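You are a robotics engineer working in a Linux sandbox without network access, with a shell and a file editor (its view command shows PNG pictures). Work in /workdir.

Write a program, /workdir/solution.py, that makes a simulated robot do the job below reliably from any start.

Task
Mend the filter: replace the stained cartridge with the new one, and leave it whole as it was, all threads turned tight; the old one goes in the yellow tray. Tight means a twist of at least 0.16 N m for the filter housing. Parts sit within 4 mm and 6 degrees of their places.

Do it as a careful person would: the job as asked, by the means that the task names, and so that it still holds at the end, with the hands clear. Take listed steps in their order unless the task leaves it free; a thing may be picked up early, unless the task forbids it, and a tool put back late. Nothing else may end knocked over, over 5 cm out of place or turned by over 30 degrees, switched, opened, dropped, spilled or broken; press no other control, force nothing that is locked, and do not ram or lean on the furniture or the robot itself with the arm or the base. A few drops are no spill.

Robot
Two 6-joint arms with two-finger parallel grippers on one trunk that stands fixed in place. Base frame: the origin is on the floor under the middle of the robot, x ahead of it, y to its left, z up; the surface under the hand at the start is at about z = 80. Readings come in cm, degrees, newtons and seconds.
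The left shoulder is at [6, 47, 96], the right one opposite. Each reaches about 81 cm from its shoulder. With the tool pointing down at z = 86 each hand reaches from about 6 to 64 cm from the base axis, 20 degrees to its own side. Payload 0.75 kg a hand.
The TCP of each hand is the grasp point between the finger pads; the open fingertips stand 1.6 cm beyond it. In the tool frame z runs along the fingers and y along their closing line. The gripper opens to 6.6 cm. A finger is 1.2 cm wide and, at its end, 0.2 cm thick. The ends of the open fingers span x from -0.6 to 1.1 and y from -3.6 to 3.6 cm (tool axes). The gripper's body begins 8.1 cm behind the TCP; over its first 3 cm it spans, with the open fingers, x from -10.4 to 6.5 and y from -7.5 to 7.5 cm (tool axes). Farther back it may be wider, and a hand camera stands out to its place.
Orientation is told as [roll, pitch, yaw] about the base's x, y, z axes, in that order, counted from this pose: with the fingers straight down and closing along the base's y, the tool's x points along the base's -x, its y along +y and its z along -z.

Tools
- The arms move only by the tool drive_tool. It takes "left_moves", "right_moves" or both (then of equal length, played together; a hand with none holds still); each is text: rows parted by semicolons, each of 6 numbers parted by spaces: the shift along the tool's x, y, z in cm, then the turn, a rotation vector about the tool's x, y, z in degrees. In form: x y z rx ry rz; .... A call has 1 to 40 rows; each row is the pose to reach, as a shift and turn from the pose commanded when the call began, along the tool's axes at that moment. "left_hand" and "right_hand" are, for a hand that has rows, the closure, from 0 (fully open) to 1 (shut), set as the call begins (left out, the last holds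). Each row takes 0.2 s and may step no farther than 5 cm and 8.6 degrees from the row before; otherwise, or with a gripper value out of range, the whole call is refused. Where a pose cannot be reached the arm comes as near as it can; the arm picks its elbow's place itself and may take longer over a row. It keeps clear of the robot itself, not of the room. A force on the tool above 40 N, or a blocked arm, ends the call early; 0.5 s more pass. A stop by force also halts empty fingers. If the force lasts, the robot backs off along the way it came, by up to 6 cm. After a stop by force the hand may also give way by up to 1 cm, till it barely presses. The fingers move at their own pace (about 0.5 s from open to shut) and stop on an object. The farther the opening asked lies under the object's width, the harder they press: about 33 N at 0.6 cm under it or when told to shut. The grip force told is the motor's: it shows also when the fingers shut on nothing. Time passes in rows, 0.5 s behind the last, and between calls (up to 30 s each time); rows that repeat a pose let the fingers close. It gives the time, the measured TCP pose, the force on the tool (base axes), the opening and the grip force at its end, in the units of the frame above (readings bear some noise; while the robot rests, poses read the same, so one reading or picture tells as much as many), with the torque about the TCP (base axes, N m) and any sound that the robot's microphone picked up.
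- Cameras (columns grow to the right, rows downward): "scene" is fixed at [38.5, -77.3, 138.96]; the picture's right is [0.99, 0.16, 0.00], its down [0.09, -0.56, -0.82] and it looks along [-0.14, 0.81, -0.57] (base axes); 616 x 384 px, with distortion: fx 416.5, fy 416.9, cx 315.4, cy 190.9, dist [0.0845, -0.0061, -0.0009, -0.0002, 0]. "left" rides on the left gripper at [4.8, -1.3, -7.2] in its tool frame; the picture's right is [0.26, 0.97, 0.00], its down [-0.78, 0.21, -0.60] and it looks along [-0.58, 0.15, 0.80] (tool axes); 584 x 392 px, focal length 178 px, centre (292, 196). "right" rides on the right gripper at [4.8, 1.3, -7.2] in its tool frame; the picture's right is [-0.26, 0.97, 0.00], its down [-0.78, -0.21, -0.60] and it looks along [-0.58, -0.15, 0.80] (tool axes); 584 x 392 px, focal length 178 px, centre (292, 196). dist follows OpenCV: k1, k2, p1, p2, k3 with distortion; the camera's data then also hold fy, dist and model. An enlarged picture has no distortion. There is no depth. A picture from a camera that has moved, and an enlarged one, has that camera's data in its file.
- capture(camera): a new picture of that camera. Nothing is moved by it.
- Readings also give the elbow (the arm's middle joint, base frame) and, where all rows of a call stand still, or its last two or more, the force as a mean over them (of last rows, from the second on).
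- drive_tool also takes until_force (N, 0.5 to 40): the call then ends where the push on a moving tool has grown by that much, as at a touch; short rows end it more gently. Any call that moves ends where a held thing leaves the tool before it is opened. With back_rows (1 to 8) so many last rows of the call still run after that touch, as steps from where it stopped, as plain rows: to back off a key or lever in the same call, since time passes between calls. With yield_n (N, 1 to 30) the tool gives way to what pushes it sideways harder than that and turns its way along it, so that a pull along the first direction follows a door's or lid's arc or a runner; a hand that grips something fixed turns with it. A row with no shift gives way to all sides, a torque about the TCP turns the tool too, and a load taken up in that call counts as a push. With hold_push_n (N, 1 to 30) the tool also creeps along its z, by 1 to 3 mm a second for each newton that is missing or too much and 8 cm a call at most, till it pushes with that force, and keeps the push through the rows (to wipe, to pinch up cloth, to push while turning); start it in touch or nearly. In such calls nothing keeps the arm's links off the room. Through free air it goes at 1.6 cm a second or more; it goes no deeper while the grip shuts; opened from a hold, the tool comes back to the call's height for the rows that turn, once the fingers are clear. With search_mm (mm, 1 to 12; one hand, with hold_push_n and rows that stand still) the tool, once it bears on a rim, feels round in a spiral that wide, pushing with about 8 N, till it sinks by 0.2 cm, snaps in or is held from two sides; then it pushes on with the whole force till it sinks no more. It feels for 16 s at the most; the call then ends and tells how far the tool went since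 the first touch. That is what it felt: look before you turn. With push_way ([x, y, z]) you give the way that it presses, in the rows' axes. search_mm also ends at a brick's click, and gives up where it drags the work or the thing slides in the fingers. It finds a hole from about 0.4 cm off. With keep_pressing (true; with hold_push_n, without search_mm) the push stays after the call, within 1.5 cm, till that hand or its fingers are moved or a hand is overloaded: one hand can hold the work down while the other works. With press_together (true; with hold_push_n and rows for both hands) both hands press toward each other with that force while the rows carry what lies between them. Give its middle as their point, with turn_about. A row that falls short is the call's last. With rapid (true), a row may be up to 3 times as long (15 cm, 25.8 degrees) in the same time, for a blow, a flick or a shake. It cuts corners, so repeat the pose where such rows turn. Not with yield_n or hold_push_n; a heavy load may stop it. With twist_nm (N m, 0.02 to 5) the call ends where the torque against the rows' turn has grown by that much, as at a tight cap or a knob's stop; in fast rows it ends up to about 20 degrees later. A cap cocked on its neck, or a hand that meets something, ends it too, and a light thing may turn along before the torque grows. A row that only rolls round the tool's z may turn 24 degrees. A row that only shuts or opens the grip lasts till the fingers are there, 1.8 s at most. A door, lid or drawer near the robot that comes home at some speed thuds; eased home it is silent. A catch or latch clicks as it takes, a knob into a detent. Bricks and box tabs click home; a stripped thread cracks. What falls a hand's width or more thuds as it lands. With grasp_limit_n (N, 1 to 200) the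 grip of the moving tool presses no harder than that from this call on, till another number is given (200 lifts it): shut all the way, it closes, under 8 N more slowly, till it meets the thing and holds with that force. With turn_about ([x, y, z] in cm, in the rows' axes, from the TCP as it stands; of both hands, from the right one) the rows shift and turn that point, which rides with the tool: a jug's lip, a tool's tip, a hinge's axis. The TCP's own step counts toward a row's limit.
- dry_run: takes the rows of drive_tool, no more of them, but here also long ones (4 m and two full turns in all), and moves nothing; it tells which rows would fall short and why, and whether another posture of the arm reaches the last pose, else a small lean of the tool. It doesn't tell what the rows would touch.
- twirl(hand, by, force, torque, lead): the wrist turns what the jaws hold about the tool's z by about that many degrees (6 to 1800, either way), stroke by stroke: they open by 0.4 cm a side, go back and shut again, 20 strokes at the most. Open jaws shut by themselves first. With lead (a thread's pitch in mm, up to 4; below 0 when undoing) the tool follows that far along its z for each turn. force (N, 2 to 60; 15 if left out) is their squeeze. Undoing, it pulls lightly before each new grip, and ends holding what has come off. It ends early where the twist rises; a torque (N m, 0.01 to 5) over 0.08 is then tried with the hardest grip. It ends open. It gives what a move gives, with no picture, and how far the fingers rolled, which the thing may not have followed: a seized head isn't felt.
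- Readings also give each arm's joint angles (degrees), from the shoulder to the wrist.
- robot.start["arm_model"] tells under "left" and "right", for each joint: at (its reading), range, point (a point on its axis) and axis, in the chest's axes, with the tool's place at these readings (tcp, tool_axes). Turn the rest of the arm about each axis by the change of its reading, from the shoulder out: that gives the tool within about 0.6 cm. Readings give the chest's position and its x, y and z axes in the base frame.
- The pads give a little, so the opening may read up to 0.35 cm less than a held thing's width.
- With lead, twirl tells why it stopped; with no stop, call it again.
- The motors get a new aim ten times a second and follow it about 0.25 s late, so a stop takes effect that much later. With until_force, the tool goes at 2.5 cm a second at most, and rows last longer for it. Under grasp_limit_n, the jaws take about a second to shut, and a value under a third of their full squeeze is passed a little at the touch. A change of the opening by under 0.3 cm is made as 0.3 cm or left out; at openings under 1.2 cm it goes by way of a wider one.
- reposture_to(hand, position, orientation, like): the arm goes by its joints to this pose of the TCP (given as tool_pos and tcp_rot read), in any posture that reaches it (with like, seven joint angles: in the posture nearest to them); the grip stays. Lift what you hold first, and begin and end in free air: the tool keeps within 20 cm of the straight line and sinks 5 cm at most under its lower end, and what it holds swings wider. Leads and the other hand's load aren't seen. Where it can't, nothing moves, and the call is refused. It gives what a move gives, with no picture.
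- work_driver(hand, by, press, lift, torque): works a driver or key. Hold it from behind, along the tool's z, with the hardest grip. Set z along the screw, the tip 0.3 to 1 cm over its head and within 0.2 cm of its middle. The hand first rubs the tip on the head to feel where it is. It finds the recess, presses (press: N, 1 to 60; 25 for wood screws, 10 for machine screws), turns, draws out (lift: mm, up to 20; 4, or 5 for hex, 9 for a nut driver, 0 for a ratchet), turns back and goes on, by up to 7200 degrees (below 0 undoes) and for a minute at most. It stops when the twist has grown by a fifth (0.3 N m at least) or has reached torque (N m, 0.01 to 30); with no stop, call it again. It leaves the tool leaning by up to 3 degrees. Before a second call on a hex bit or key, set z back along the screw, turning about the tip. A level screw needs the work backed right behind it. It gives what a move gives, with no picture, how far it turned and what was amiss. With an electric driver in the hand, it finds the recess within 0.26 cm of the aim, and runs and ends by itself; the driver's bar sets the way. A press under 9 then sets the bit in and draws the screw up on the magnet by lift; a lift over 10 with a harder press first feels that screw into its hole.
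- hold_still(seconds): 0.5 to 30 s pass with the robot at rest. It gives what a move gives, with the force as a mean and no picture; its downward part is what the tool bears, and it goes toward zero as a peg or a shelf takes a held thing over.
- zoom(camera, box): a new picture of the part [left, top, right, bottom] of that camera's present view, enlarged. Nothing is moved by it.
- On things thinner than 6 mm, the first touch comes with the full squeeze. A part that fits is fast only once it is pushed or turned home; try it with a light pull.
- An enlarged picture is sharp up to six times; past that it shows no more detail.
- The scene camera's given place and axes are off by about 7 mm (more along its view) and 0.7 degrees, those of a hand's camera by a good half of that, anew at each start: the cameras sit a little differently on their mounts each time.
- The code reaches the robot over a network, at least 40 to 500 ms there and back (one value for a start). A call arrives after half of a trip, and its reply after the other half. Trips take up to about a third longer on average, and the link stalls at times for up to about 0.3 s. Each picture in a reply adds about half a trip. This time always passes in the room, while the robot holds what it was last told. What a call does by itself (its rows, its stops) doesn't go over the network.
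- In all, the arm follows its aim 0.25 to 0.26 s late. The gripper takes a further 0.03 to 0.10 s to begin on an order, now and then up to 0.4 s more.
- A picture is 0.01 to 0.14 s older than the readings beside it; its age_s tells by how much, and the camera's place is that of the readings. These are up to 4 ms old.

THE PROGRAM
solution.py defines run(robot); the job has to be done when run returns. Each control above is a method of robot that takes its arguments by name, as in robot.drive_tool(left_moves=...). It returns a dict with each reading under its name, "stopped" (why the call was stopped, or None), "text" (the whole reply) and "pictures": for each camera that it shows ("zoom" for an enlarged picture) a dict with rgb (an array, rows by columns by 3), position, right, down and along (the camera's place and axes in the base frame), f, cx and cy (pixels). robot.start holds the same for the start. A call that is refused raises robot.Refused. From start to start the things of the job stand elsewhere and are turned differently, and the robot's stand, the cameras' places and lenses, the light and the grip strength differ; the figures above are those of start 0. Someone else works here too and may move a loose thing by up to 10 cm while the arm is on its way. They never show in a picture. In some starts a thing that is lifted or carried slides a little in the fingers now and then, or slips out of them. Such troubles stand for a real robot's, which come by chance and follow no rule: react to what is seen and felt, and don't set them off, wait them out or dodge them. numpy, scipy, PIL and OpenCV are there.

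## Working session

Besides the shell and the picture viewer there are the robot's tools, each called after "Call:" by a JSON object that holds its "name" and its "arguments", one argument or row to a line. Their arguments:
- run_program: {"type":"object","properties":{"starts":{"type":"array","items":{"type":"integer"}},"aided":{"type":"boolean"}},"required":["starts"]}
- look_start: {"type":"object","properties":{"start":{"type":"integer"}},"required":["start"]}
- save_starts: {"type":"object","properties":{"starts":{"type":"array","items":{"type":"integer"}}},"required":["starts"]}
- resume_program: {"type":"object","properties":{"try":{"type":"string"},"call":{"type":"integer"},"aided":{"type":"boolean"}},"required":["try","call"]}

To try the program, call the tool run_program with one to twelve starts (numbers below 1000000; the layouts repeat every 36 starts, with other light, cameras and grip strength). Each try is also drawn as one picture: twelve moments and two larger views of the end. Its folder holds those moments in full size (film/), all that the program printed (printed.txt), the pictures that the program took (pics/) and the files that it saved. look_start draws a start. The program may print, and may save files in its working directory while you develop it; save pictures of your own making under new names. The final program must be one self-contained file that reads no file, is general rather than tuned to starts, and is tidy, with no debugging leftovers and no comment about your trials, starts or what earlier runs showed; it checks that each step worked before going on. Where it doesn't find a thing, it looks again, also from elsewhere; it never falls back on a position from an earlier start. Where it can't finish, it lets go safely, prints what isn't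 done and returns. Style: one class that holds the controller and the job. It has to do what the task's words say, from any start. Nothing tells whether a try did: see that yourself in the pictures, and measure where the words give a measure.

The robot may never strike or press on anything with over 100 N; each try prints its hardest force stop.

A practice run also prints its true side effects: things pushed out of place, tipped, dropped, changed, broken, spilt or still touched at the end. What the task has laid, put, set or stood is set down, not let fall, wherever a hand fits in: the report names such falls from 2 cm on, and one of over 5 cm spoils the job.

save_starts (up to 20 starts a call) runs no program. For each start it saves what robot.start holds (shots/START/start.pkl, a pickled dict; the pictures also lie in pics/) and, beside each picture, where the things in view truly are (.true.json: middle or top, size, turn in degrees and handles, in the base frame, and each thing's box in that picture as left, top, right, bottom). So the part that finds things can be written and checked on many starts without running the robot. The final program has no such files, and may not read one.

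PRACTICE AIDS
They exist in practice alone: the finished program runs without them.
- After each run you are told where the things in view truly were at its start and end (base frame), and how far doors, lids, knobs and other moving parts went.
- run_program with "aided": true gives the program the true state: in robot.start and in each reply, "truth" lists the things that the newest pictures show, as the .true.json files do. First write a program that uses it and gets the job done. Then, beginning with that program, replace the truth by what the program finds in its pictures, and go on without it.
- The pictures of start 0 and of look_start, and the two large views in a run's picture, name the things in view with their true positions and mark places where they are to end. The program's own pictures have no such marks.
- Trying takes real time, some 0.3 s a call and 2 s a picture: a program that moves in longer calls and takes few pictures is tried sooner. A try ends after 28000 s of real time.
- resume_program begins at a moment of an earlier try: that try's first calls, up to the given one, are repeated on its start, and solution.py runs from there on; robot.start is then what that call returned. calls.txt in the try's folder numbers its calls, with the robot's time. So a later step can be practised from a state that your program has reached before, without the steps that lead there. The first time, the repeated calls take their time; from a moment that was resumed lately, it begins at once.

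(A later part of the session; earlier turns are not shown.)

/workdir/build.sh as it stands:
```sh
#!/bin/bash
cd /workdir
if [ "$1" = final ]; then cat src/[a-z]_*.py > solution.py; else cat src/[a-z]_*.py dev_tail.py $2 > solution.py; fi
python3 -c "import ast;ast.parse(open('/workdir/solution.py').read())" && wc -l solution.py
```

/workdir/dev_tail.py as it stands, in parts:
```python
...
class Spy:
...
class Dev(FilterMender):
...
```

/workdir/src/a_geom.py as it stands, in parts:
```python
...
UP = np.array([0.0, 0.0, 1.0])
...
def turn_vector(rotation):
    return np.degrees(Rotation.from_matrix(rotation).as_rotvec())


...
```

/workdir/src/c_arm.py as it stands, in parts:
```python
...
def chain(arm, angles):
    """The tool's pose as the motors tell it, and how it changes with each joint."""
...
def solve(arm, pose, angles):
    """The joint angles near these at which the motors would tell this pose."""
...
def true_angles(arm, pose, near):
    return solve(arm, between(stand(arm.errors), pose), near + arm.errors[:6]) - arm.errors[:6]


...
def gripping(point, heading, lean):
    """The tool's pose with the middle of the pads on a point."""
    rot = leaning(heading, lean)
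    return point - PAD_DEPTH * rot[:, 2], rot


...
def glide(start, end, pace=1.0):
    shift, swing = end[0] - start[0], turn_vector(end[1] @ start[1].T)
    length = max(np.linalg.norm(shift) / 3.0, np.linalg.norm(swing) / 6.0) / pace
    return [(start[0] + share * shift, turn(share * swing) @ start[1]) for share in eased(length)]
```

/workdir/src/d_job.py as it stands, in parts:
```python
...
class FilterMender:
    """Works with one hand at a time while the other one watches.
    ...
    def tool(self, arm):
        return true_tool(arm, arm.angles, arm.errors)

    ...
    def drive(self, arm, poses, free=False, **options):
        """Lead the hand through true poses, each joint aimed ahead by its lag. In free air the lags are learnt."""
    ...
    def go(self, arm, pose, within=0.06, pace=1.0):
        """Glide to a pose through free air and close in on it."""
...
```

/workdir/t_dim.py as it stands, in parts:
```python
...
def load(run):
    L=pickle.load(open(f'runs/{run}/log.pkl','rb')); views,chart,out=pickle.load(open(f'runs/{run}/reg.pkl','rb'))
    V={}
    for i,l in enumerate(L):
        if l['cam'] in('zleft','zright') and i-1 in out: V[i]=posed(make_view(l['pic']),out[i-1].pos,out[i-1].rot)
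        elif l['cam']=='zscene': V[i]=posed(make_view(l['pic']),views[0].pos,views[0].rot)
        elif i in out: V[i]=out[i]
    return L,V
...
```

```bash
cd /workdir; cut -c1-190 runs/012_start2/log.txt | grep -v ' dr ' | sed -n '1,60p'; echo ...; cut -c1-190 runs/012_start2/log.txt | grep -v ' dr ' | tail -42
```

```text
[1 t3]   go l [ 33.   27.  107.7] [35. -0.] n 1 err [ 0.02 -0.02  0.24] 0.61 F [-0.5, 1.1, -2.0]
[2 t6]   go r [ 33.  -27.  107.7] [-35.  -0.] n 1 err [-0.08  0.07  0.21] 0.62 F [2.5, 2.8, 1.1]
[7 t15]   go l [ 30.   22.  107.7] [-105.   -0.] n 2 err [0.1  0.08 0.01] 0.54 F [-0.9, 1.0, -1.1]
[9 t24]   go r [ 30.  -22.  107.7] [105.  -0.] n 2 err [0.2  0.1  0.31] 0.84 F [-2.1, -2.7, -1.6]
[12 t28]   go l [ 36.78  24.27 105.61] [-50.  30.] n 1 err [0.04 0.01 0.2 ] 0.73 F [2.2, -1.2, 1.3]
[13 t32]   go r [ 36.78 -24.27 105.61] [50. 30.] n 1 err [-0.28  0.03  0.  ] 0.81 F [1.9, 0.7, 1.2]
[16 t34]   go l [ 29.9   22.07 106.69] [-35.  10.] n 1 err [ 0.05  0.06 -0.12] 0.71 F [-1.4, 2.4, -2.0]
[17 t36]   go r [ 29.9  -22.07 106.69] [35. 10.] n 1 err [-0.04 -0.08 -0.03] 0.36 F [-1.0, -1.9, -1.5]
[19 t36] m1 housing OK [36.05  9.96 82.83] ax [-0.  0.] [0.58 0.55 0.   0.68 0.55 0.53 0.29 0.63 0.  ] T [36.5, 10.0] z83.0 yaw-90.0 tilt0
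[19 t36] m2 new cartridge OK [33.   29.33 80.07] ax [-0. -0.] [0.77 0.89 0.   0.91 0.64 0.   0.24 0.87 0.  ] T [33.5, 29.4] z80.0 yaw-17.0 tilt0
[19 t36] m3 tray OK [ 34.57 -12.12  79.99] ax [ 0. -0.] [0.61 0.   0.7  0.6  0.68 0.28 0.49 0.14 0.57] T [35.0, -12.5] z80.0 yaw-88.0 tilt0
== plate yaw 0.0 scene [-0.03 -0.28 -0.92]
   left 4 [ 0.88 -0.45  1.08 -1.73 -0.34 -2.73  0.16  0.02  0.27  0.37 -0.03  0.08 -0.03  0.03 -0.21  0.4  -0.03 -0.05] cost 5.0
   right 4 [ 0.31 -0.42 -0.1   0.05  0.54 -4.35 -0.33  0.25 -0.23  0.35  0.27  0.06 -0.41  0.35 -0.45 -0.02  0.41 -0.29] cost 10.0
[20 t57]   go r [ 26.48  -7.92 101.57] [62. 35.] n 1 err [ 0.07  0.01 -0.08] 0.88 F [0.3, 0.8, 2.0]
[21 t59]   go l [ 35.95  10.15 100.9 ] [-51.  -0.] n 1 err [ 0.16  0.11 -0.05] 0.76 F [-3.6, 3.4, -2.1]
[23 t59]   fix l [-0.05  0.16 -0.03] [-0.08  0.03  0.03] sp 0.02
[24 t59]   fix r [ 0.06 -0.03  0.04] [-0.08 -0.04 -0.04] sp 0.02
[25 t59] m4 housing OK [36.   10.15 82.94] ax [-0.  0.] [0.78 1.   0.83] T [36.5, 10.0] z83.0 yaw-90.0 tilt0
[27 t63]   go l [36.   10.15 96.84] [-51.  -0.] n 2 err [-0.03 -0.01 -0.07] 0.14 F [0.7, -0.7, 1.7]
[27 t63] == knob left (0, 80)
[30 t67]   fix l [0.   0.09 0.03] [-0.01 -0.04 -0.04] sp 0.02
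[31 t67] m5 housing OK [36.09 10.2  83.09] ax [-0.  0.] [0.34 0.52 0.74] T [36.5, 10.0] z83.0 yaw-90.0 tilt0
[32 t69]   go l [36.09 10.2  96.69] [-131.   -0.] n 1 err [ 0.01 -0.03  0.  ] 0.25 F [-2.4, 2.7, -1.9]
[33 t70]   jaws 1.0 4.0 32.8 moved [ 0.01 -0.01  0.01] F [-2.7, 3.1, 1.1] T [0.01, -0.17, 0.0]
[37 t84]   jaws 0.0 6.59 0.1 moved [ 0.15  0.06 -0.  ] F [1.4, -0.4, 1.4] T [0.07, 0.01, -0.02]
[41 t92]   fix l [-0.01  0.05  0.05] [-0.01 -0.01 -0.02] sp 0.02
[42 t92]   fix r [ 0.01 -0.03  0.01] [-0.02 -0.02 -0.06] sp 0.02
[43 t92] m6 housing OK [36.   10.17 83.04] ax [-0.  0.] [0.56 0.86 0.76] T [36.5, 10.0] z83.2 yaw70.0 tilt0
[50 t100]   go l [36.   10.17 96.64] [-131.   -0.] n 7 err [ 0.05 -0.05 -0.03] 0.26 F [1.7, -3.5, 1.6]
[51 t102]   jaws 1.0 4.03 33.2 moved [-0.01  0.05  0.24] F [1.8, -2.8, 2.3] T [0.41, 0.4, -0.09]
[55 t115]   jaws 0.0 6.59 0.1 moved [ 0.12  0.06 -0.11] F [0.8, -0.4, 1.0] T [0.03, 0.01, -0.03]
[59 t124]   fix l [ 0.01 -0.01  0.02] [-0.05 -0.01  0.02] sp 0.02
[60 t124]   fix r [0.04 0.01 0.03] [0.03 0.05 0.04] sp 0.02
[61 t124] m7 housing OK [36.01 10.16 83.17] ax [-0.  0.] [0.55 0.8  0.79] T [36.5, 10.0] z83.3 yaw-130.0 tilt0
[68 t131]   go l [36.01 10.16 96.77] [-131.   -0.] n 7 err [ 0.03 -0.04  0.13] 0.21 F [3.0, -3.7, -0.7]
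[69 t133]   jaws 1.0 4.11 33.2 moved [-0.    0.01  0.07] F [5.0, -5.6, 0.8] T [0.52, 0.62, -0.1]
[73 t146]   jaws 0.0 6.59 0.0 moved [ 0.08 -0.16 -0.02] F [0.6, -1.6, 1.5] T [0.04, -0.04, -0.05]
[77 t154]   fix l [-0.02  0.01  0.02] [-0.   -0.04 -0.03] sp 0.02
[78 t154] m8 housing OK [36.04 10.18 83.34] ax [-0.  0.] [0.55 0.65 0.79] T [36.5, 10.0] z83.4 yaw30.0 tilt0
[85 t162]   go l [36.04 10.18 96.94] [-131.   -0.] n 7 err [ 0.1  -0.04  0.14] 0.43 F [3.1, -3.3, 0.7]
[86 t163]   jaws 1.0 4.0 33.1 moved [-0.03  0.02  0.01] F [1.7, -2.9, -0.2] T [-0.02, -0.06, -0.07]
[90 t176]   jaws 0.0 6.59 0.1 moved [0.04 0.11 0.  ] F [-2.1, 2.6, -0.9] T [-0.02, -0.02, 0.0]
[94 t185]   fix l [-0.01  0.    0.01] [-0.06 -0.07 -0.04] sp 0.02
[95 t185]   fix r [-0.02 -0.01  0.02] [ 0.01 -0.03 -0.03] sp 0.02
[96 t185] m9 housing OK [36.02 10.17 83.43] ax [-0.  0.] [0.54 0.8  0.81] T [36.5, 10.0] z83.6 yaw-169.0 tilt0
[99 t189]   go l [36.02 10.17 97.03] [-131.   -0.] n 3 err [-0.03 -0.04  0.01] 0.28 F [-1.6, 1.6, -0.5]
[100 t190]   jaws 1.0 4.03 33.2 moved [ 0.05 -0.03  0.14] F [2.9, -1.2, 5.9] T [0.47, 0.46, 0.02]
[104 t204]   jaws 0.0 6.59 0.1 moved [-0.01  0.01 -0.01] F [1.3, -1.8, 0.6] T [0.01, 0.03, -0.04]
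[105 t208] == choose housing left 0 [35. 42. 80.]
[107 t210]   go l [ 36.02  10.17 101.33] [-51.  -0.] n 2 err [-0.09  0.03  0.05] 0.45 F [-3.4, 2.7, -0.9]
[109 t210]   fix l [ 0.02  0.09 -0.  ] [ 0.05 -0.03  0.01] sp 0.02
[110 t210] m10 housing OK [36.07 10.15 83.52] ax [-0.  0.] [0.79 1.   0.82] T [36.6, 10.0] z83.6 yaw-10.0 tilt0
[116 t217]   go l [ 36.07  10.15 100.22] [-51.  -0.] n 6 err [ 0.1   0.04 -0.02] 0.17 F [-2.2, 2.7, -1.4]
[123 t224]   go l [36.07 10.15 97.12] [-51.  -0.] n 7 err [-0.   -0.01 -0.1 ] 0.41 F [0.5, -0.8, -1.7]
[124 t226]   jaws 1.0 4.0 33.3 moved [0.03 0.04 0.36] F [-0.5, -0.1, 0.1] T [-0.05, -0.01, 0.04]
[135 t243]   go l [ 34.96  42.01 109.17] [-10.   0.] n 3 err [-0.04  0.05 -0.08] 0.12 F [-1.5, 0.7, -2.4]
[137 t243]   fix l [-0.03 -0.07 -0.04] [-0.24 -0.01 -0.05] sp 0.03
[138 t243] m11 housing OK [35.02 41.78 94.43] ax [0.12 0.56] [0.97 0.76 0.6 ] T [35.5, 42.0] z94.5 yaw36.0 tilt0
[141 t246]   go l [ 34.85  42.1  109.23] [-10.   0.] n 3 err [ 0.05  0.03 -0.01] 0.16 F [0.9, 1.7, -0.8]
...
[165 t270]   jaws 0.0 6.59 0.2 moved [ 0.05 -0.01  0.03] F [0.7, 0.8, -0.3] T [-0.02, 0.05, -0.01]
[166 t272]   go l [35.  42.  97.9] [-10.  -0.] n 1 err [0.02 0.02 0.13] 0.75 F [-0.2, -0.6, -1.6]
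[168 t272]   fix l [ 0.02 -0.04  0.08] [ 0.02  0.09 -0.01] sp 0.02
[169 t272] m13 housing OK [35.04 42.02 79.96] ax [-0.  0.] [0.92 0.84 0.38] T [35.4, 42.2] z80.0 yaw35.0 tilt0
[169 t272] == choose stained cartridge left 40 [ 34.57 -12.12  80.4 ]
[170 t276]   go r [ 21.64 -27.9  101.57] [51. 35.] n 1 err [-0.11  0.14  0.31] 0.87 F [1.8, 1.3, 0.7]
[171 t277]   go l [ 35.08  42.   101.  ] [-10.   1.] n 1 err [-0.06 -0.01  0.01] 0.21 F [-0.1, -1.0, -2.1]
[172 t281]   go l [ 35.57  10.18 101.  ] [-1. 40.] n 1 err [ 0.08 -0.08  0.02] 0.79 F [-1.3, 3.4, -1.4]
[174 t283]   go l [35.57 10.18 97.14] [-1. 40.] n 2 err [ 0.07 -0.07  0.14] 0.32 F [-0.5, -1.0, 2.2]
[176 t283]   fix l [-0.1   0.11  0.04] [-0.04 -0.12  0.08] sp 0.02
[177 t283]   fix r [0.02 0.03 0.21] [-0.01  0.03  0.06] sp 0.02
[178 t283] m14 stained cartridge OK [36.03 10.18 84.09] ax [ 0. -0.] [0.   0.9  0.79] T [36.5, 10.0] z84.2 yaw-90.0 tilt0
[179 t285]   go l [35.58 10.19 95.83] [-1. 40.] n 1 err [-0.06  0.05  0.  ] 0.06 F [0.4, -0.6, 1.3]
[186 t293]   go l [35.58 10.19 90.63] [-1. 40.] n 7 err [ 0.01 -0.09 -0.03] 0.29 F [-0.3, 2.3, 0.8]
[187 t294]   jaws 1.0 4.0 32.8 moved [-0.04 -0.02  0.  ] F [0.5, 0.7, -0.1] T [0.1, 0.01, 0.04]
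[202 t314]   go l [ 34.12 -11.93 101.79] [-34.  40.] n 7 err [ 0.06  0.08 -0.31] 0.55 F [-0.6, 2.0, -3.4]
[204 t314]   fix l [ 0.01  0.29 -0.07] [ 0.01 -0.03  0.03] sp 0.02
[205 t314]   fix r [0.02 0.03 0.06] [ 0.03 -0.02  0.06] sp 0.02
[206 t314] m15 stained cartridge OK [ 34.61 -11.76  94.71] ax [-0.51 -0.02] [0.28 0.66 0.49] T [35.1, -12.1] z95.0 yaw-117.0 tilt1
[206 t314] m16 tray OK [ 34.4  -12.19  79.98] ax [0. 0.] [0.13 0.83 0.39] T [35.0, -12.5] z80.0 yaw-88.0 tilt0
[213 t322]   go l [ 34.06 -12.27 101.31] [-34.  39.] n 7 err [ 0.03  0.08 -0.16] 0.61 F [-0.5, 3.5, -2.8]
[220 t329]   go l [ 34.06 -12.27  98.06] [-34.  39.] n 7 err [-0.   -0.14  0.02] 0.20 F [-1.1, 0.7, -2.2]
[227 t337]   go l [ 34.06 -12.27  94.81] [-34.  39.] n 7 err [-0.02  0.13 -0.49] 0.37 F [2.0, -6.2, -1.4]
[229 t339]   go l [ 34.06 -12.27  91.56] [-34.  39.] n 2 err [ 0.    0.03 -0.12] 0.45 F [-0.6, -0.2, 0.0]
[230 t341]   go l [ 34.06 -12.27  88.31] [-34.  39.] n 1 err [ 0.05 -0.02  0.07] 0.37 F [0.5, -0.8, 0.2]
[232 t341]   fix l [0.01 0.33 0.04] [-0.06 -0.11 -0.06] sp 0.02
[233 t341] m17 stained cartridge OK [ 34.39 -12.06  81.56] ax [ 0.28 -0.97] [0.21 0.42 0.59] T [35.0, -12.6] z81.6 yaw-115.0 tilt1
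[240 t348]   go l [ 34.1  -12.3   88.42] [-34.  40.] n 7 err [ 0.08  0.09 -0.49] 0.38 F [2.3, -6.0, -1.9]
[246 t354]   jaws 0.0 6.55 0.1 moved [0.01 0.01 0.01] F [0.1, -2.6, 0.6] T [0.04, 0.02, 0.02]
[247 t356]   go l [ 34.03 -11.94  93.34] [-34.  40.] n 1 err [ 0.05  0.13 -0.4 ] 0.35 F [0.8, 0.0, -2.7]
[249 t356]   fix l [-0.01  0.3  -0.01] [-0.09 -0.01 -0.03] sp 0.02
[250 t356]   fix r [0.02 0.03 0.02] [ 0.04 -0.05  0.04] sp 0.02
[251 t356] m18 stained cartridge OK [ 34.52 -12.17  80.32] ax [-0. -0.] [0.01 0.47 0.57] T [35.1, -12.6] z80.4 yaw-115.0 tilt0
[251 t356] == choose new cartridge left 0 [36.02 10.17 84.2 ]
  !! 252 right hand out of reach, approached as far as the arm can: row 11 (row 11: the arm would meet the other arm; short by 0.7 cm and 0.0 degrees)
  !! 259 left hand out of reach, approached as far as the arm can: row 4 (row 4: the arm would meet the other arm; short by 2.3 cm and 0.0 degrees)
  !! 260 left hand out of reach, approached as far as the arm can: row 1 (row 1: the arm would meet the other arm; short by 2.2 cm and 1.0 degrees)
  !! 263 left hand out of reach, approached as far as the arm can: row 1 (row 1: the arm would meet the other arm; short by 0.4 cm and 0.0 degrees)
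  !! 264 left hand out of reach, approached as far as the arm can: row 1 (row 1: the arm would meet the other arm; short by 0.4 cm and 0.0 degrees)
  !! 265 left hand out of reach, approached as far as the arm can: row 1 (row 1: the arm would meet the other arm; short by 0.4 cm and 0.0 degrees)
  !! 266 right hand out of reach, approached as far as the arm can: row 2 (row 2: the arm would meet the other arm; short by 1.1 cm and 2.0 degrees)
cpu 29.296454 calls 272 clock 378.8
```

```bash
cd /workdir && cut -c1-190 runs/012_start2/log.txt | awk '/^\[12[3-9] |^\[13[0-9] |^\[1[56][0-9] |^\[3[3-6] |^\[18[7-9] |^\[19|^\[24[0-5]/' ; sed -n '216,240p' runs/012_start2/calls.txt | cut -c1-200
```

```text
[19 t36] m1 housing OK [36.05  9.96 82.83] ax [-0.  0.] [0.58 0.55 0.   0.68 0.55 0.53 0.29 0.63 0.  ] T [36.5, 10.0] z83.0 yaw-90.0 tilt0
[19 t36] m2 new cartridge OK [33.   29.33 80.07] ax [-0. -0.] [0.77 0.89 0.   0.91 0.64 0.   0.24 0.87 0.  ] T [33.5, 29.4] z80.0 yaw-17.0 tilt0
[19 t36] m3 tray OK [ 34.57 -12.12  79.99] ax [ 0. -0.] [0.61 0.   0.7  0.6  0.68 0.28 0.49 0.14 0.57] T [35.0, -12.5] z80.0 yaw-88.0 tilt0
[33 t70]   jaws 1.0 4.0 32.8 moved [ 0.01 -0.01  0.01] F [-2.7, 3.1, 1.1] T [0.01, -0.17, 0.0]
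[36 t83]     dr l [36.09 10.2  96.69] err [-0.19 -0.22  0.14] [-0.4   0.47 -0.64] F [-1.3, 0.5, 4.8] T [-0.2, -0.21, -0.07] w 4.0
[123 t224]   go l [36.07 10.15 97.12] [-51.  -0.] n 7 err [-0.   -0.01 -0.1 ] 0.41 F [0.5, -0.8, -1.7]
[124 t226]   jaws 1.0 4.0 33.3 moved [0.03 0.04 0.36] F [-0.5, -0.1, 0.1] T [-0.05, -0.01, 0.04]
[126 t228]     dr l [36.05 10.19 98.39] err [-0.1   0.08 -0.08] [ 0.08  0.06 -0.05] F [-0.4, 0.1, -2.5] T [-0.11, -0.02, 0.0] w 4.0
[135 t243]   go l [ 34.96  42.01 109.17] [-10.   0.] n 3 err [-0.04  0.05 -0.08] 0.12 F [-1.5, 0.7, -2.4]
[137 t243]   fix l [-0.03 -0.07 -0.04] [-0.24 -0.01 -0.05] sp 0.03
[138 t243] m11 housing OK [35.02 41.78 94.43] ax [0.12 0.56] [0.97 0.76 0.6 ] T [35.5, 42.0] z94.5 yaw36.0 tilt0
[150 t256]   fix l [ 0.15 -0.05  0.01] [-0.13  0.12  0.03] sp 0.02
[151 t256] m12 housing OK [35.18 41.93 81.22] ax [-0.02 -0.14] [0.94 0.62 0.38] T [35.5, 42.1] z81.2 yaw35.0 tilt0
[158 t263]   go l [34.84 42.12 95.75] [-10.  -0.] n 7 err [-0.04  0.02  0.11] 0.31 F [1.5, -1.8, -1.3]
[159 t264]     dr l [34.79 42.14 95.54] err [-0.04  0.01  0.07] [ 0.01  0.1  -0.01] F [0.0, 1.4, -0.2] T [0.04, 0.03, -0.05] w 4.0
[160 t265]     dr l [34.79 42.14 95.22] err [ 0.03 -0.01  0.12] [-0.02 -0.1  -0.03] F [-0.1, 0.8, 0.5] T [-0.01, 0.04, -0.02] w 4.0
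[161 t266]     dr l [34.79 42.14 94.9 ] err [-0.06  0.01  0.06] [-0.02  0.   -0.04] F [0.5, 0.0, 0.7] T [0.0, 0.03, -0.01] w 4.0
[162 t267]     dr l [34.79 42.14 94.58] err [-0.03  0.02  0.07] [-0.02  0.    0.04] F [0.7, 0.5, -0.4] T [0.01, 0.07, 0.0] w 4.0
[163 t268]     dr l [34.79 42.14 94.26] err [0.01 0.03 0.17] [-0.04 -0.09  0.03] F [-0.2, 0.9, 5.6] T [0.04, 0.26, -0.03] w 4.0
[165 t270]   jaws 0.0 6.59 0.2 moved [ 0.05 -0.01  0.03] F [0.7, 0.8, -0.3] T [-0.02, 0.05, -0.01]
[166 t272]   go l [35.  42.  97.9] [-10.  -0.] n 1 err [0.02 0.02 0.13] 0.75 F [-0.2, -0.6, -1.6]
[168 t272]   fix l [ 0.02 -0.04  0.08] [ 0.02  0.09 -0.01] sp 0.02
[169 t272] m13 housing OK [35.04 42.02 79.96] ax [-0.  0.] [0.92 0.84 0.38] T [35.4, 42.2] z80.0 yaw35.0 tilt0
[169 t272] == choose stained cartridge left 40 [ 34.57 -12.12  80.4 ]
[187 t294]   jaws 1.0 4.0 32.8 moved [-0.04 -0.02  0.  ] F [0.5, 0.7, -0.1] T [0.1, 0.01, 0.04]
[189 t297]     dr l [35.55 10.09 91.58] err [ 0.01  0.07 -0.87] [0.29 0.42 0.17] F [2.8, -1.8, -4.8] T [-0.21, -0.18, 0.01] w 4.0
[240 t348]   go l [ 34.1  -12.3   88.42] [-34.  40.] n 7 err [ 0.08  0.09 -0.49] 0.38 F [2.3, -6.0, -1.9]
[241 t349]     dr l [ 34.18 -12.21  87.61] err [-0.03  0.16 -0.04] [0.36 0.03 0.15] F [-0.9, 0.3, -0.4] T [0.03, 0.06, 0.04] w 3.96
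[242 t350]     dr l [ 34.18 -12.21  87.29] err [0.01 0.12 0.05] [ 0.32 -0.06  0.04] F [0.8, -1.2, -0.7] T [0.02, -0.05, -0.06] w 3.96
[243 t351]     dr l [ 34.18 -12.21  86.97] err [0.   0.08 0.14] [0.29 0.07 0.18] F [-0.4, -0.3, 0.8] T [0.05, 0.0, 0.0] w 3.96
[244 t352]     dr l [ 34.18 -12.21  86.65] err [ 0.06 -0.    0.41] [-0.03 -0.21 -0.07] F [-0.2, -0.1, 1.9] T [0.12, 0.0, 0.0] w 3.96
216 325.4 s drive_tool
217 326.3 s drive_tool
218 327.3 s drive_tool
219 328.2 s drive_tool
220 329.2 s drive_tool
221 331.0 s drive_tool
222 331.9 s drive_tool
223 332.9 s drive_tool
224 333.9 s drive_tool
225 334.8 s drive_tool
226 335.8 s drive_tool
227 336.7 s drive_tool
228 338.1 s drive_tool
229 339.1 s drive_tool
230 340.6 s drive_tool
231 340.7 s zoom
232 340.8 s capture
233 341.3 s zoom
234 342.4 s drive_tool
235 343.4 s drive_tool
236 344.4 s drive_tool
237 345.3 s drive_tool
238 346.3 s drive_tool
239 347.2 s drive_tool
240 348.2 s drive_tool
```

View /workdir/runs/012_start2/film.png

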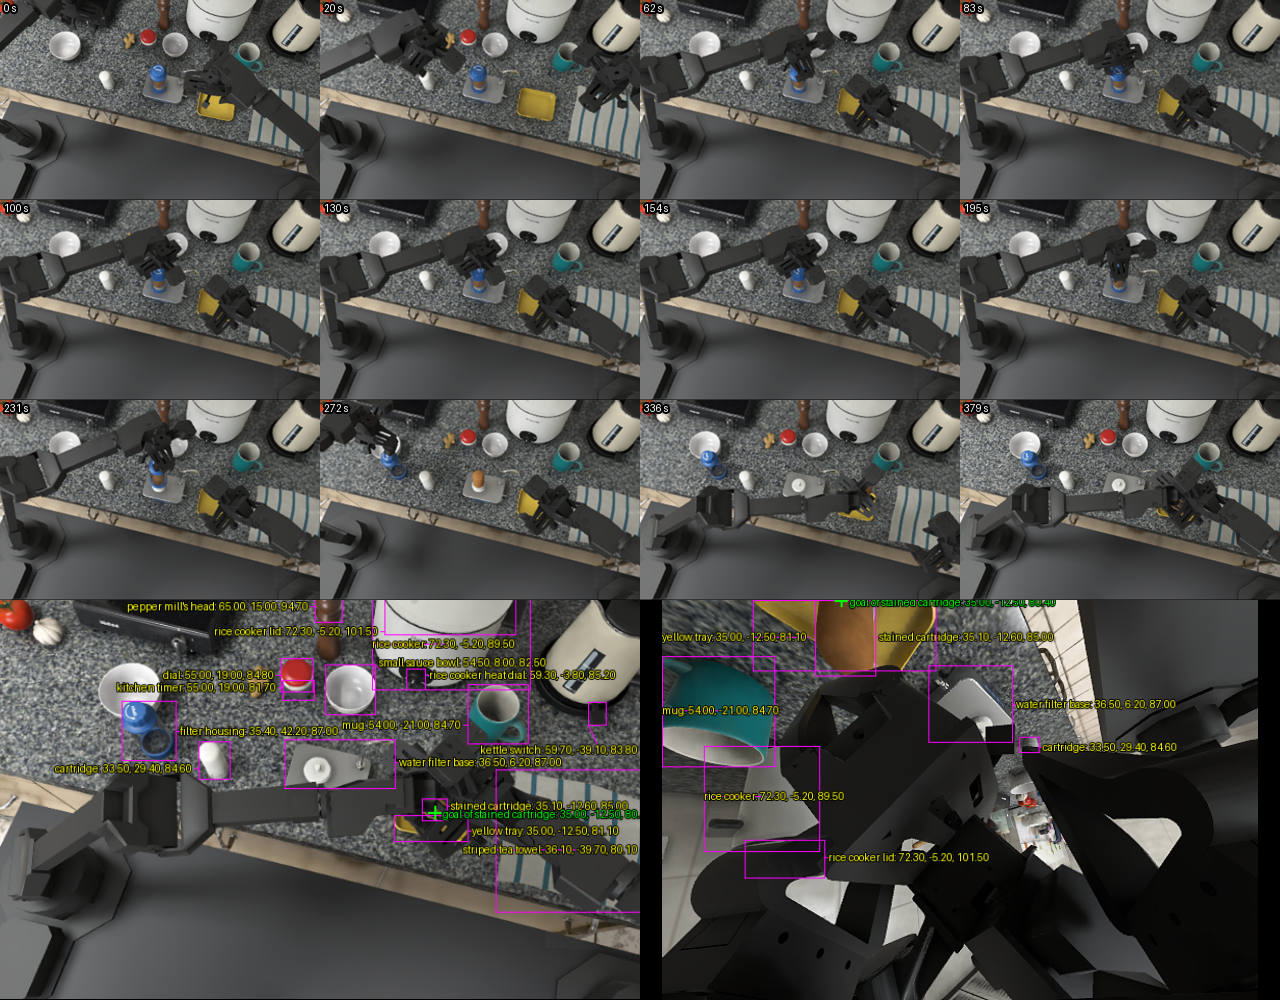

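```bash
cd /workdir && cat > x_fric.py <<'EOF'
def run(robot):
    job = Dev(Spy(robot)); arm = job.arms[0]; raw = []
    send = job.send
    def spy(arm, aims, **k):
        q0, a0 = arm.angles, arm.aim
        send(arm, aims, **k)
        raw.append((q0, a0, np.array(aims), arm.angles, job.robot.last['left_force'], job.robot.last['left_ft_torque']))
    job.send = spy
    job.go(job.arms[1], gripping(np.array([28, -35, 106.]), 30, 0), 1)
    for P, h, l in (([36, 12, 103.], -50, 0), ([42, 2, 106.], -50, 35)):
        job.go(arm, gripping(np.array(P), h, l), 1)
        for j in (1, 2, 0, 4):
            e = np.eye(6)[j]
            for s in (1, -1, 1):
                for k in range(7):
                    job.send(arm, [arm.aim + e * s * 0.25])
            job.send(arm, [arm.aim]); job.send(arm, [arm.aim] * 10)
    pickle.dump(raw, open('raw.pkl', 'wb'))
EOF
./build.sh dev x_fric.py
```

```text
1192 solution.py
```

Call:
{"name": "run_program", "arguments": {
  "starts": [2],
  "aided": true
}}

```text
start 2: the program ran to its end; ended at 166 s after 187 calls; force stops 0; side effects: none; picture: runs/013_start2/film.png
truly, at the start (base frame, cm): cartridge middle [33.5, 29.4, 84.6], turned -17.0 degrees; filter housing middle [36.5, 10.0, 90.0], turned -90.0 degrees; stained cartridge middle [36.5, 10.0, 88.8], turned -90.0 degrees; scrap top [35.0, -12.5, 80.4], turned -88.0 degrees; yellow tray middle [35.0, -12.5, 81.1], turned -88.0 degrees; small rice bowl middle [43.2, 49.0, 82.8], turned -100.0 degrees; induction plate heat dial middle [56.4, 44.0, 83.7], turned to 210.0 degrees (shut 210.0, open 0.0); ginger root middle [53.5, 27.0, 81.1], turned -10.0 degrees; water filter base middle [36.5, 6.2, 87.0], turned -90.0 degrees; dial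 middle [55.0, 19.0, 84.8], turned to 0.0 degrees (shut 0.0, open 355.0); kitchen timer middle [55.0, 19.0, 81.7], turned -100.0 degrees; pepper mill's head middle [65.0, 15.0, 94.7], turned to 0.0 degrees (shut 0.0, open 360.0); mug middle [54.0, -21.0, 84.7], turned -120.0 degrees; pepper mill middle [65.0, 15.0, 86.1], turned -90.0 degrees; rice cooker heat dial middle [59.3, -3.8, 85.2], turned to 210.0 degrees (shut 210.0, open 0.0); small sauce bowl middle [54.5, 8.0, 82.5], turned -120.0 degrees
truly, at the end (base frame, cm): cartridge middle [33.5, 29.4, 84.6], turned -17.0 degrees; filter housing middle [36.5, 10.0, 90.0], turned -90.0 degrees; stained cartridge middle [36.5, 10.0, 88.8], turned -90.0 degrees; scrap top [35.0, -12.5, 80.4], turned -88.0 degrees; water filter base middle [36.5, 6.2, 87.0], turned -90.0 degrees; small sauce bowl middle [54.5, 8.0, 82.5], turned -120.0 degrees; rice cooker heat dial middle [59.3, -3.8, 85.2], turned to 210.0 degrees (shut 210.0, open 0.0); yellow tray middle [35.0, -12.5, 81.1], turned -88.0 degrees; striped tea towel middle [36.1, -39.7, 80.1], its own corners [[24.8, -26.2, 80.1], [24.4, -52.0, 80.1], [46.6, -52.7, 80.3], [47.1, -27.0, 80.1]], 100% lying open; dial middle [55.0, 19.0, 84.8], turned to 0.0 degrees (shut 0.0, open 355.0); pepper mill's head middle [65.0, 15.0, 94.7], turned to 0.0 degrees (shut 0.0, open 360.0); mug middle [54.0, -21.0, 84.7], turned -120.0 degrees; pepper mill middle [65.0, 15.0, 86.1], turned -90.0 degrees; rice cooker lid middle [72.3, -5.2, 101.5], turned -96.0 degrees; ginger root middle [53.5, 27.0, 81.1], turned -10.0 degrees; rice cooker middle [72.3, -5.2, 89.5], turned -96.0 degrees
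truly, parts that move: induction plate heat dial turns from 210 (shut) to 0 (open) degrees: 210 at the start, 210 to 210 on the way, 210 at the end; dial turns from 0 (shut) to 355 (open) degrees: 0 at the start, 0 to 0 on the way, 0 at the end; pepper mill's head turns from 0 (shut) to 360 (open) degrees: 0 at the start, 0 to 0 on the way, 0 at the end; rice cooker heat dial turns from 210 (shut) to 0 (open) degrees: 210 at the start, 210 to 210 on the way, 210 at the end; kettle switch turns from 0 (shut) to 14 (open) degrees: 0 at the start, 0 to 0 on the way, 0 at the end
```

```bash
cd /workdir && cat > t_f2.py <<'EOF'
import pickle,numpy as np
np.set_printoptions(precision=2,suppress=True,linewidth=220)
raw=pickle.load(open('runs/013_start2/raw.pkl','rb'))
k=2
for P in range(2):
    print('pose',raw[k-1][3],'lag',raw[k-1][2][-1]-raw[k-1][3])
    for j in (1,2,0,4):
        seg=raw[k:k+23]; k+=23
        print(j,'lag ',np.array([r[2][-1][j]-r[3][j] for r in seg]))
        print(j,'move',np.array([r[3][j]-r[0][j] for r in seg]), 'others',np.abs(np.delete(np.array([r[3]-r[0] for r in seg]),j,1)).max(0))
    k+=1
EOF
python3 t_f2.py
```

```text
pose [49.49 21.01 65.56 -0.41 93.48 -0.48] lag [ 0.15  0.02 -0.42  0.59  0.06 -0.42]
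1 lag  [-0.01  0.2   0.1   0.07  0.13  0.25  0.09 -0.4  -0.6  -0.84 -1.12 -1.35 -1.37 -1.57 -1.24 -0.93 -0.69 -0.46 -0.2   0.05  0.04  0.04 -0.03]
1 move [ 0.28  0.04  0.35  0.27  0.2   0.13  0.42  0.24 -0.05 -0.01  0.03 -0.02 -0.23 -0.05 -0.08 -0.07  0.01  0.02 -0.01  0.    0.26  0.    0.07] others [0.11 0.43 0.2  0.63 0.1 ]
2 lag  [ 0.19  0.37  0.52  0.35  0.28  0.56  0.48  0.21 -0.01 -0.24 -0.29 -0.2  -0.04 -0.25  0.01  0.27  0.31  0.49  0.28  0.48  0.64  0.66  0.65]
2 move [-0.05  0.07  0.1   0.43  0.31 -0.03  0.33  0.02 -0.03 -0.02 -0.2  -0.34 -0.41 -0.04 -0.01 -0.01  0.21  0.07  0.47  0.04  0.1  -0.02  0.01] others [0.06 0.19 0.2  0.64 0.09]
0 lag  [ 0.1   0.02  0.17  0.12 -0.03  0.1   0.1  -0.18 -0.42 -0.49 -0.49 -0.5  -0.59 -0.56 -0.26 -0.02 -0.09 -0.01  0.04  0.1   0.08  0.08  0.06]
0 move [-0.02  0.33  0.1   0.3   0.41  0.11  0.25  0.03 -0.   -0.19 -0.25 -0.24 -0.16 -0.28 -0.06  0.02  0.32  0.16  0.21  0.19  0.27  0.01  0.02] others [0.09 0.6  0.1  0.39 0.09]
4 lag  [-0.06 -0.    0.05 -0.    0.16 -0.4  -0.17 -0.42 -0.68  0.05 -0.2  -0.18 -0.42 -0.58 -0.34 -0.04 -0.01  0.17  0.42  0.39  0.18  0.03  0.04]
4 move [ 0.1   0.19  0.2   0.3   0.09  0.81  0.02  0.    0.01 -0.98  0.   -0.27 -0.   -0.09  0.01 -0.05  0.22  0.07  0.    0.28  0.46  0.15 -0.01] others [0.04 0.08 0.13 0.11 0.06]
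pose [51.86 20.33 68.37 -2.11 57.1   2.23] lag [-0.03 -1.08  0.5   0.7  -0.88 -0.  ]
1 lag  [-0.85 -0.58 -0.31 -0.11  0.18  0.39  0.17 -0.08 -0.34 -0.6  -0.8  -1.1  -1.32 -1.28 -0.98 -0.71 -0.55 -0.25 -0.12  0.13  0.17 -0.08 -0.08]
1 move [ 0.02 -0.02 -0.02  0.05 -0.04  0.03  0.48 -0.01  0.02  0.01 -0.05  0.05 -0.03 -0.29 -0.05 -0.02  0.09 -0.05  0.12  0.    0.21  0.25  0.01] others [0.05 0.32 0.19 0.55 0.16]
2 lag  [ 0.07 -0.12 -0.28 -0.16  0.02  0.24  0.02 -0.25 -0.68 -0.52 -0.64 -0.66 -0.45 -0.6  -0.13  0.06  0.18  0.08  0.05  0.28  0.18  0.02 -0.12]
2 move [ 0.02  0.44  0.41  0.13  0.07  0.03  0.47  0.02  0.18 -0.42 -0.12 -0.24 -0.45 -0.1  -0.22  0.06  0.13  0.35  0.28  0.01  0.36  0.16  0.14] others [0.05 0.08 0.38 0.52 0.14]
0 lag  [ 0.06  0.04  0.11  0.06  0.13  0.08 -0.03 -0.31 -0.38 -0.27 -0.27 -0.41 -0.28 -0.42 -0.11  0.08  0.1   0.09  0.11  0.09  0.16  0.15  0.12]
0 move [ 0.03  0.27  0.18  0.29  0.18  0.31  0.35  0.03 -0.18 -0.36 -0.25 -0.11 -0.38 -0.11 -0.06  0.06  0.23  0.25  0.24  0.27  0.17  0.01  0.03] others [0.13 0.21 0.34 0.35 0.23]
4 lag  [ 0.17  0.24  0.    0.13 -0.27  0.    0.22 -0.02 -0.28  0.08 -0.18 -0.36 -0.21 -0.2   0.35 -0.06  0.17 -0.07  0.18 -0.03  0.22  0.22  0.08]
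4 move [ 0.21  0.19  0.48  0.13  0.65 -0.03  0.04 -0.01  0.01 -0.61  0.   -0.07 -0.4  -0.26 -0.3   0.66  0.02  0.49  0.    0.47  0.    0.    0.14] others [0.1  0.09 0.15 0.33 0.23]
```

```bash
cd /workdir && cat > t_f2.py <<'EOF'
import pickle,numpy as np
np.set_printoptions(precision=2,suppress=True,linewidth=220)
raw=pickle.load(open('runs/013_start2/raw.pkl','rb'))
for k in list(range(2,26))+list(range(71,85)):
    r=raw[k]; print(k,'move',r[3]-r[0],'lag',r[2][-1]-r[3],r[4])
EOF
python3 t_f2.py
```

```text
2 move [ 0.01  0.28 -0.43 -0.    0.25  0.01] lag [ 0.14 -0.01  0.01  0.59 -0.2  -0.43] [-0.3, 1.1, 0.0]
3 move [ 0.01  0.04  0.05  0.   -0.19  0.01] lag [ 0.13  0.2  -0.04  0.59 -0.01 -0.44] [-1.3, 1.6, 0.2]
4 move [ 0.11  0.35  0.05 -0.1   0.1  -0.  ] lag [ 0.03  0.1  -0.09  0.7  -0.1  -0.44] [-1.7, 2.7, -0.8]
5 move [ 0.01  0.27 -0.04 -0.   -0.03  0.01] lag [ 0.01  0.07 -0.05  0.7  -0.07 -0.46] [-2.2, 2.8, -1.2]
6 move [ 0.02  0.2   0.14 -0.1  -0.03  0.01] lag [-0.01  0.13 -0.19  0.8  -0.04 -0.47] [-2.5, 2.7, -0.8]
7 move [-0.    0.13 -0.12 -0.   -0.01 -0.1 ] lag [-0.    0.25 -0.07  0.8  -0.03 -0.36] [-0.9, 1.5, -0.4]
8 move [-0.03  0.42 -0.05  0.2   0.14 -0.02] lag [ 0.03  0.09 -0.02  0.6  -0.17 -0.34] [-2.3, 2.6, -0.9]
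9 move [-0.    0.24 -0.31 -0.    0.47 -0.01] lag [ 0.04 -0.4   0.29  0.61 -0.64 -0.33] [-4.3, 3.7, -2.4]
10 move [ 0.01 -0.05  0.06 -0.1  -0.21  0.01] lag [ 0.03 -0.6   0.23  0.71 -0.43 -0.34] [-1.3, 2.0, -0.5]
11 move [ 0.02 -0.01  0.14  0.   -0.63  0.02] lag [ 0.01 -0.84  0.09  0.7   0.2  -0.36] [3.1, -3.5, 1.5]
12 move [ 0.02  0.03 -0.06 -0.    0.33  0.02] lag [-0.01 -1.12  0.15  0.7  -0.13 -0.38] [0.6, -0.2, -0.2]
13 move [ 0.   -0.02 -0.01 -0.    0.13  0.  ] lag [-0.01 -1.35  0.17  0.7  -0.26 -0.38] [1.4, -1.5, 0.3]
14 move [ 0.   -0.23  0.02  0.1  -0.08  0.01] lag [-0.01 -1.37  0.15  0.6  -0.18 -0.39] [2.4, -3.9, 1.1]
15 move [ 0.01 -0.05 -0.   -0.    0.15  0.  ] lag [-0.02 -1.57  0.15  0.6  -0.32 -0.39] [0.9, -2.2, -1.0]
16 move [ 0.01 -0.08  0.1  -0.   -0.22 -0.09] lag [-0.03 -1.24  0.05  0.6  -0.1  -0.3 ] [3.1, -2.9, 0.9]
17 move [-0.   -0.07  0.19  0.   -0.43  0.  ] lag [-0.02 -0.93 -0.15  0.6   0.33 -0.3 ] [3.8, -4.5, 1.0]
18 move [ 0.03  0.01 -0.02 -0.1   0.01  0.03] lag [-0.06 -0.69 -0.13  0.7   0.32 -0.33] [1.3, -3.0, 1.1]
19 move [-0.02  0.02 -0.03 -0.    0.41 -0.02] lag [-0.04 -0.46 -0.09  0.7  -0.09 -0.31] [-0.4, 0.7, -0.8]
20 move [ 0.02 -0.01  0.03  0.   -0.22  0.02] lag [-0.06 -0.2  -0.13  0.7   0.14 -0.33] [1.1, -1.1, 0.8]
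21 move [0. 0. 0. 0. 0. 0.] lag [-0.06  0.05 -0.13  0.7   0.14 -0.33] [-0.7, 1.4, -0.2]
22 move [ 0.02  0.26  0.08 -0.11  0.26  0.01] lag [-0.08  0.04 -0.21  0.81 -0.12 -0.34] [-2.3, 3.5, -2.0]
23 move [-0.  0. -0.  0.  0. -0.] lag [-0.08  0.04 -0.21  0.81 -0.12 -0.34] [-2.7, 2.6, -1.1]
24 move [ 0.01  0.07 -0.11  0.    0.04  0.01] lag [-0.09 -0.03 -0.1   0.81 -0.16 -0.35] [-2.5, 2.5, -1.7]
25 move [ 0.01  0.   -0.05 -0.   -0.06 -0.09] lag [-0.1  -0.03  0.19  0.81 -0.1  -0.26] [-0.2, 0.4, 1.3]
71 move [ 0.    0.02 -0.02 -0.    0.1   0.  ] lag [ 0.05 -0.38  0.14  0.63 -0.06 -0.27] [0.3, 0.6, 0.7]
72 move [ 0.04  0.04 -0.03  0.    0.19  0.04] lag [ 0.01 -0.41  0.17  0.63 -0.   -0.31] [0.8, 0.0, -1.1]
73 move [-0.01 -0.05  0.06 -0.    0.2  -0.01] lag [ 0.02 -0.36  0.11  0.63  0.05 -0.29] [-0.1, 0.4, 0.4]
74 move [-0.01  0.02 -0.02 -0.    0.3  -0.01] lag [ 0.04 -0.38  0.14  0.63 -0.   -0.28] [-0.6, 0.6, -1.0]
75 move [ 0.01 -0.02  0.03 -0.    0.09  0.01] lag [ 0.03 -0.37  0.11  0.63  0.16 -0.29] [1.0, -0.5, 0.8]
76 move [-0.01  0.04 -0.05 -0.11  0.81 -0.02] lag [ 0.04 -0.4   0.16  0.74 -0.4  -0.26] [-1.9, 2.0, -0.1]
77 move [ 0.    0.   -0.02 -0.    0.02 -0.  ] lag [ 0.04 -0.4   0.18  0.74 -0.17 -0.26] [-1.2, 0.6, -1.0]
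78 move [0. 0. 0. 0. 0. 0.] lag [ 0.04 -0.4   0.18  0.74 -0.42 -0.26] [-0.8, 0.9, 0.1]
79 move [ 0.01  0.02 -0.03  0.    0.01  0.01] lag [ 0.03 -0.42  0.2   0.74 -0.68 -0.27] [-2.6, 2.1, -1.5]
80 move [ 0.03  0.01  0.07  0.   -0.98 -0.06] lag [ 0.   -0.43  0.13  0.74  0.05 -0.21] [1.8, -1.1, 1.3]
81 move [0. 0. 0. 0. 0. 0.] lag [ 0.   -0.43  0.13  0.74 -0.2  -0.21] [-0.9, 0.9, -0.5]
82 move [ 0.01 -0.05  0.02  0.1  -0.27  0.02] lag [-0.   -0.38  0.11  0.64 -0.18 -0.22] [1.0, -1.5, 0.6]
83 move [ 0.03 -0.    0.01 -0.1  -0.    0.02] lag [-0.03 -0.37  0.1   0.73 -0.42 -0.24] [-1.2, 0.7, -2.0]
84 move [-0.02  0.01 -0.03 -0.   -0.09 -0.02] lag [-0.01 -0.39  0.13  0.73 -0.58 -0.22] [-2.3, 2.7, -1.1]
```

```bash
cd /workdir && cat > x_fric.py <<'EOF'
def run(robot):
    job = Dev(Spy(robot)); arm = job.arms[0]; out = {}
    FilterMender.go(job, job.arms[1], gripping(np.array([28, -38, 106.]), 30, 0), 1)
    def err(pose): return np.r_[job.tool(arm)[0] - pose[0], np.linalg.norm(turn_vector(job.tool(arm)[1] @ pose[1].T))]
    def s1(pose, k):
        q = true_angles(arm, pose, arm.angles); d = q - arm.angles; move = np.abs(d) > np.array([.06, .08, .1, .3, .25, .4])
        lead = np.where(d > 0, arm.lag[1], arm.lag[0])
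        aim = np.where(move, q + lead, arm.aim)
        job.send(arm, list(np.linspace(arm.aim, aim, 4)[1:]))
        got = arm.aim - arm.angles
        arm.lag += 0.5 * np.array([move & (d < 0), move & (d > 0)]) * (got - arm.lag)
    def s2(pose, k):
        q = true_angles(arm, pose, arm.angles)
        if k == 0: s2.c = q + arm.lag.mean(0)
        else: s2.c = s2.c + 0.7 * (q - arm.angles)
        play = np.array([.4, .9, .6, .45, .4, .3])
        job.send(arm, [s2.c + play * a for a in (1.3, -1.2, 1.1, -1.0, .85, -.7, .55, -.4, .2, 0)])
    def s3(pose, k):
        q = true_angles(arm, pose, arm.angles); d = q - arm.angles
        job.send(arm, list(np.linspace(arm.aim, arm.aim + d, 4)[1:]))
    def s4(pose, k):
        J = chain(arm, arm.angles)[1]; d = np.r_[np.linalg.solve(J[:3, :3], pose[0] - job.tool(arm)[0]), 0, 0, 0]
        lead = arm.aim - arm.angles; want = np.where(d > 0, arm.lag[1], arm.lag[0])
        step = d + np.where(np.abs(d) > 0.07, 0.7 * np.maximum(0, (want - lead) * np.sign(d)) * np.sign(d), 0)
        job.send(arm, list(np.linspace(arm.aim, arm.aim + step, 4)[1:]))
    spots = (([36, 12, 103.], -50, 0), ([44, 0, 106.], -50, 35), ([40, 25, 101.], -30, 0), ([38, -10, 103.], -55, 40))
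    for name, s in (('s1', s1), ('s2', s2), ('s3', s3), ('s4', s4)):
        for P, h, l in spots:
            pose = gripping(np.array(P), h, l)
            job.drive(arm, glide(job.tool(arm), (pose[0] + 3 * UP, pose[1])) + glide((pose[0] + 3 * UP, pose[1]), pose, .5), free=True)
            e = [err(pose)]
            for k in range(8):
                s(pose, k); e.append(err(pose))
            e = np.array(e)
            print(name, l, np.round(np.linalg.norm(e[:, :3], axis=1) * 10, 1), np.round(e[-3:, 3], 1))
    print(arm.lag)
EOF
./build.sh dev x_fric.py
```

```text
1210 solution.py
```

Call:
{"name": "run_program", "arguments": {
  "starts": [2],
  "aided": true
}}

```text
start 2: the program ran to its end; ended at 274 s after 149 calls; force stops 0; side effects: none; picture: runs/014_start2/film.png
truly, at the start (base frame, cm): cartridge middle [33.5, 29.4, 84.6], turned -17.0 degrees; filter housing middle [36.5, 10.0, 90.0], turned -90.0 degrees; stained cartridge middle [36.5, 10.0, 88.8], turned -90.0 degrees; scrap top [35.0, -12.5, 80.4], turned -88.0 degrees; yellow tray middle [35.0, -12.5, 81.1], turned -88.0 degrees; small rice bowl middle [43.2, 49.0, 82.8], turned -100.0 degrees; induction plate heat dial middle [56.4, 44.0, 83.7], turned to 210.0 degrees (shut 210.0, open 0.0); ginger root middle [53.5, 27.0, 81.1], turned -10.0 degrees; water filter base middle [36.5, 6.2, 87.0], turned -90.0 degrees; dial middle [55.0, 19.0, 84.8], turned to 0.0 degrees (shut 0.0, open 355.0); kitchen timer middle [55.0, 19.0, 81.7], turned -100.0 degrees; pepper mill's head middle [65.0, 15.0, 94.7], turned to 0.0 degrees (shut 0.0, open 360.0); mug middle [54.0, -21.0, 84.7], turned -120.0 degrees; pepper mill middle [65.0, 15.0, 86.1], turned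 -90.0 degrees; rice cooker heat dial middle [59.3, -3.8, 85.2], turned to 210.0 degrees (shut 210.0, open 0.0); small sauce bowl middle [54.5, 8.0, 82.5], turned -120.0 degrees
truly, at the end (base frame, cm): cartridge middle [33.5, 29.4, 84.6], turned -17.0 degrees; filter housing middle [36.5, 10.0, 90.0], turned -90.0 degrees; stained cartridge middle [36.5, 10.0, 88.8], turned -90.0 degrees; scrap top [35.0, -12.5, 80.4], turned -88.0 degrees; yellow tray middle [35.0, -12.5, 81.1], turned -88.0 degrees; mug middle [54.0, -21.0, 84.7], turned -120.0 degrees; water filter base middle [36.5, 6.2, 87.0], turned -90.0 degrees; striped tea towel middle [36.1, -39.7, 80.1], its own corners [[24.8, -26.2, 80.1], [24.4, -52.0, 80.1], [46.6, -52.7, 80.3], [47.1, -27.0, 80.1]], 100% lying open; rice cooker heat dial middle [59.3, -3.8, 85.2], turned to 210.0 degrees (shut 210.0, open 0.0); small sauce bowl middle [54.5, 8.0, 82.5], turned -120.0 degrees; rice cooker lid middle [72.3, -5.2, 101.5], turned -96.0 degrees; pepper mill's head middle [65.0, 15.0, 94.7], turned to 0.0 degrees (shut 0.0, open 360.0); dial middle [55.0, 19.0, 84.8], turned to 0.0 degrees (shut 0.0, open 355.0); rice cooker middle [72.3, -5.2, 89.5], turned -96.0 degrees; kettle switch middle [59.7, -39.1, 83.8], turned to 0.0 degrees (shut 0.0, open 14.0); kitchen timer middle [55.0, 19.0, 81.7], turned -100.0 degrees
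truly, parts that move: induction plate heat dial turns from 210 (shut) to 0 (open) degrees: 210 at the start, 210 to 210 on the way, 210 at the end; dial turns from 0 (shut) to 355 (open) degrees: 0 at the start, 0 to 0 on the way, 0 at the end; pepper mill's head turns from 0 (shut) to 360 (open) degrees: 0 at the start, 0 to 0 on the way, 0 at the end; rice cooker heat dial turns from 210 (shut) to 0 (open) degrees: 210 at the start, 210 to 210 on the way, 210 at the end; kettle switch turns from 0 (shut) to 14 (open) degrees: 0 at the start, 0 to 0 on the way, 0 at the end
s1 0 [3.9 1.3 0.8 1.  2.7 3.3 1.3 0.4 2.2] [0.4 0.3 0.6]
s1 35 [2.2 1.4 0.9 4.6 3.3 5.  3.4 2.8 1.1] [0.6 0.6 0.4]
s1 0 [2.5 1.6 0.6 5.3 1.2 2.6 3.5 1.6 1.2] [0.5 0.2 0.4]
s1 40 [8.2 5.4 2.6 2.6 6.2 5.4 2.3 2.1 1.2] [0.3 0.4 0.4]
s2 0 [5.  2.3 2.4 1.8 3.1 3.  0.6 1.7 1.4] [0.2 0.5 0.2]
s2 35 [5.4 1.  2.4 1.1 1.4 3.7 2.9 4.9 1.8] [0.3 0.6 0.4]
s2 0 [2.5 2.6 2.5 0.9 2.7 1.4 2.  0.9 1.9] [0.2 0.3 0.2]
s2 40 [5.8 2.8 2.8 2.7 0.9 2.  1.  0.8 1.4] [0.3 0.2 0.3]
s3 0 [5.5 4.5 4.8 1.9 2.6 0.9 3.9 5.2 5. ] [0.5 0.3 1.1]
s3 35 [3.1 1.5 1.7 2.  1.3 1.9 2.5 4.7 5.5] [0.4 0.5 0.6]
s3 0 [1.3 3.6 3.9 2.4 2.1 1.8 1.6 0.5 0.5] [0.2 0.1 0.1]
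s3 40 [1.9 0.2 0.2 1.6 1.2 1.2 1.  1.6 1.5] [0.1 0.3 0.1]
s4 0 [3.8 0.7 2.2 2.2 1.8 2.4 0.5 2.2 1.5] [0.4 0.9 0.7]
s4 35 [1.6 2.5 3.4 6.9 1.7 2.7 2.1 1.8 3.9] [0.2 0.4 0.8]
s4 0 [3.  1.4 1.1 1.2 1.4 0.8 1.9 0.9 2.9] [0.6 0.6 1.1]
s4 40 [4.1 1.1 3.7 2.7 1.2 4.8 1.3 1.1 2. ] [0.5 0.7 0.3]
[[-0.38 -1.67 -0.85  0.8  -0.67 -0.56]
 [-0.1   0.42  0.3   0.97 -0.   -0.1 ]]
```

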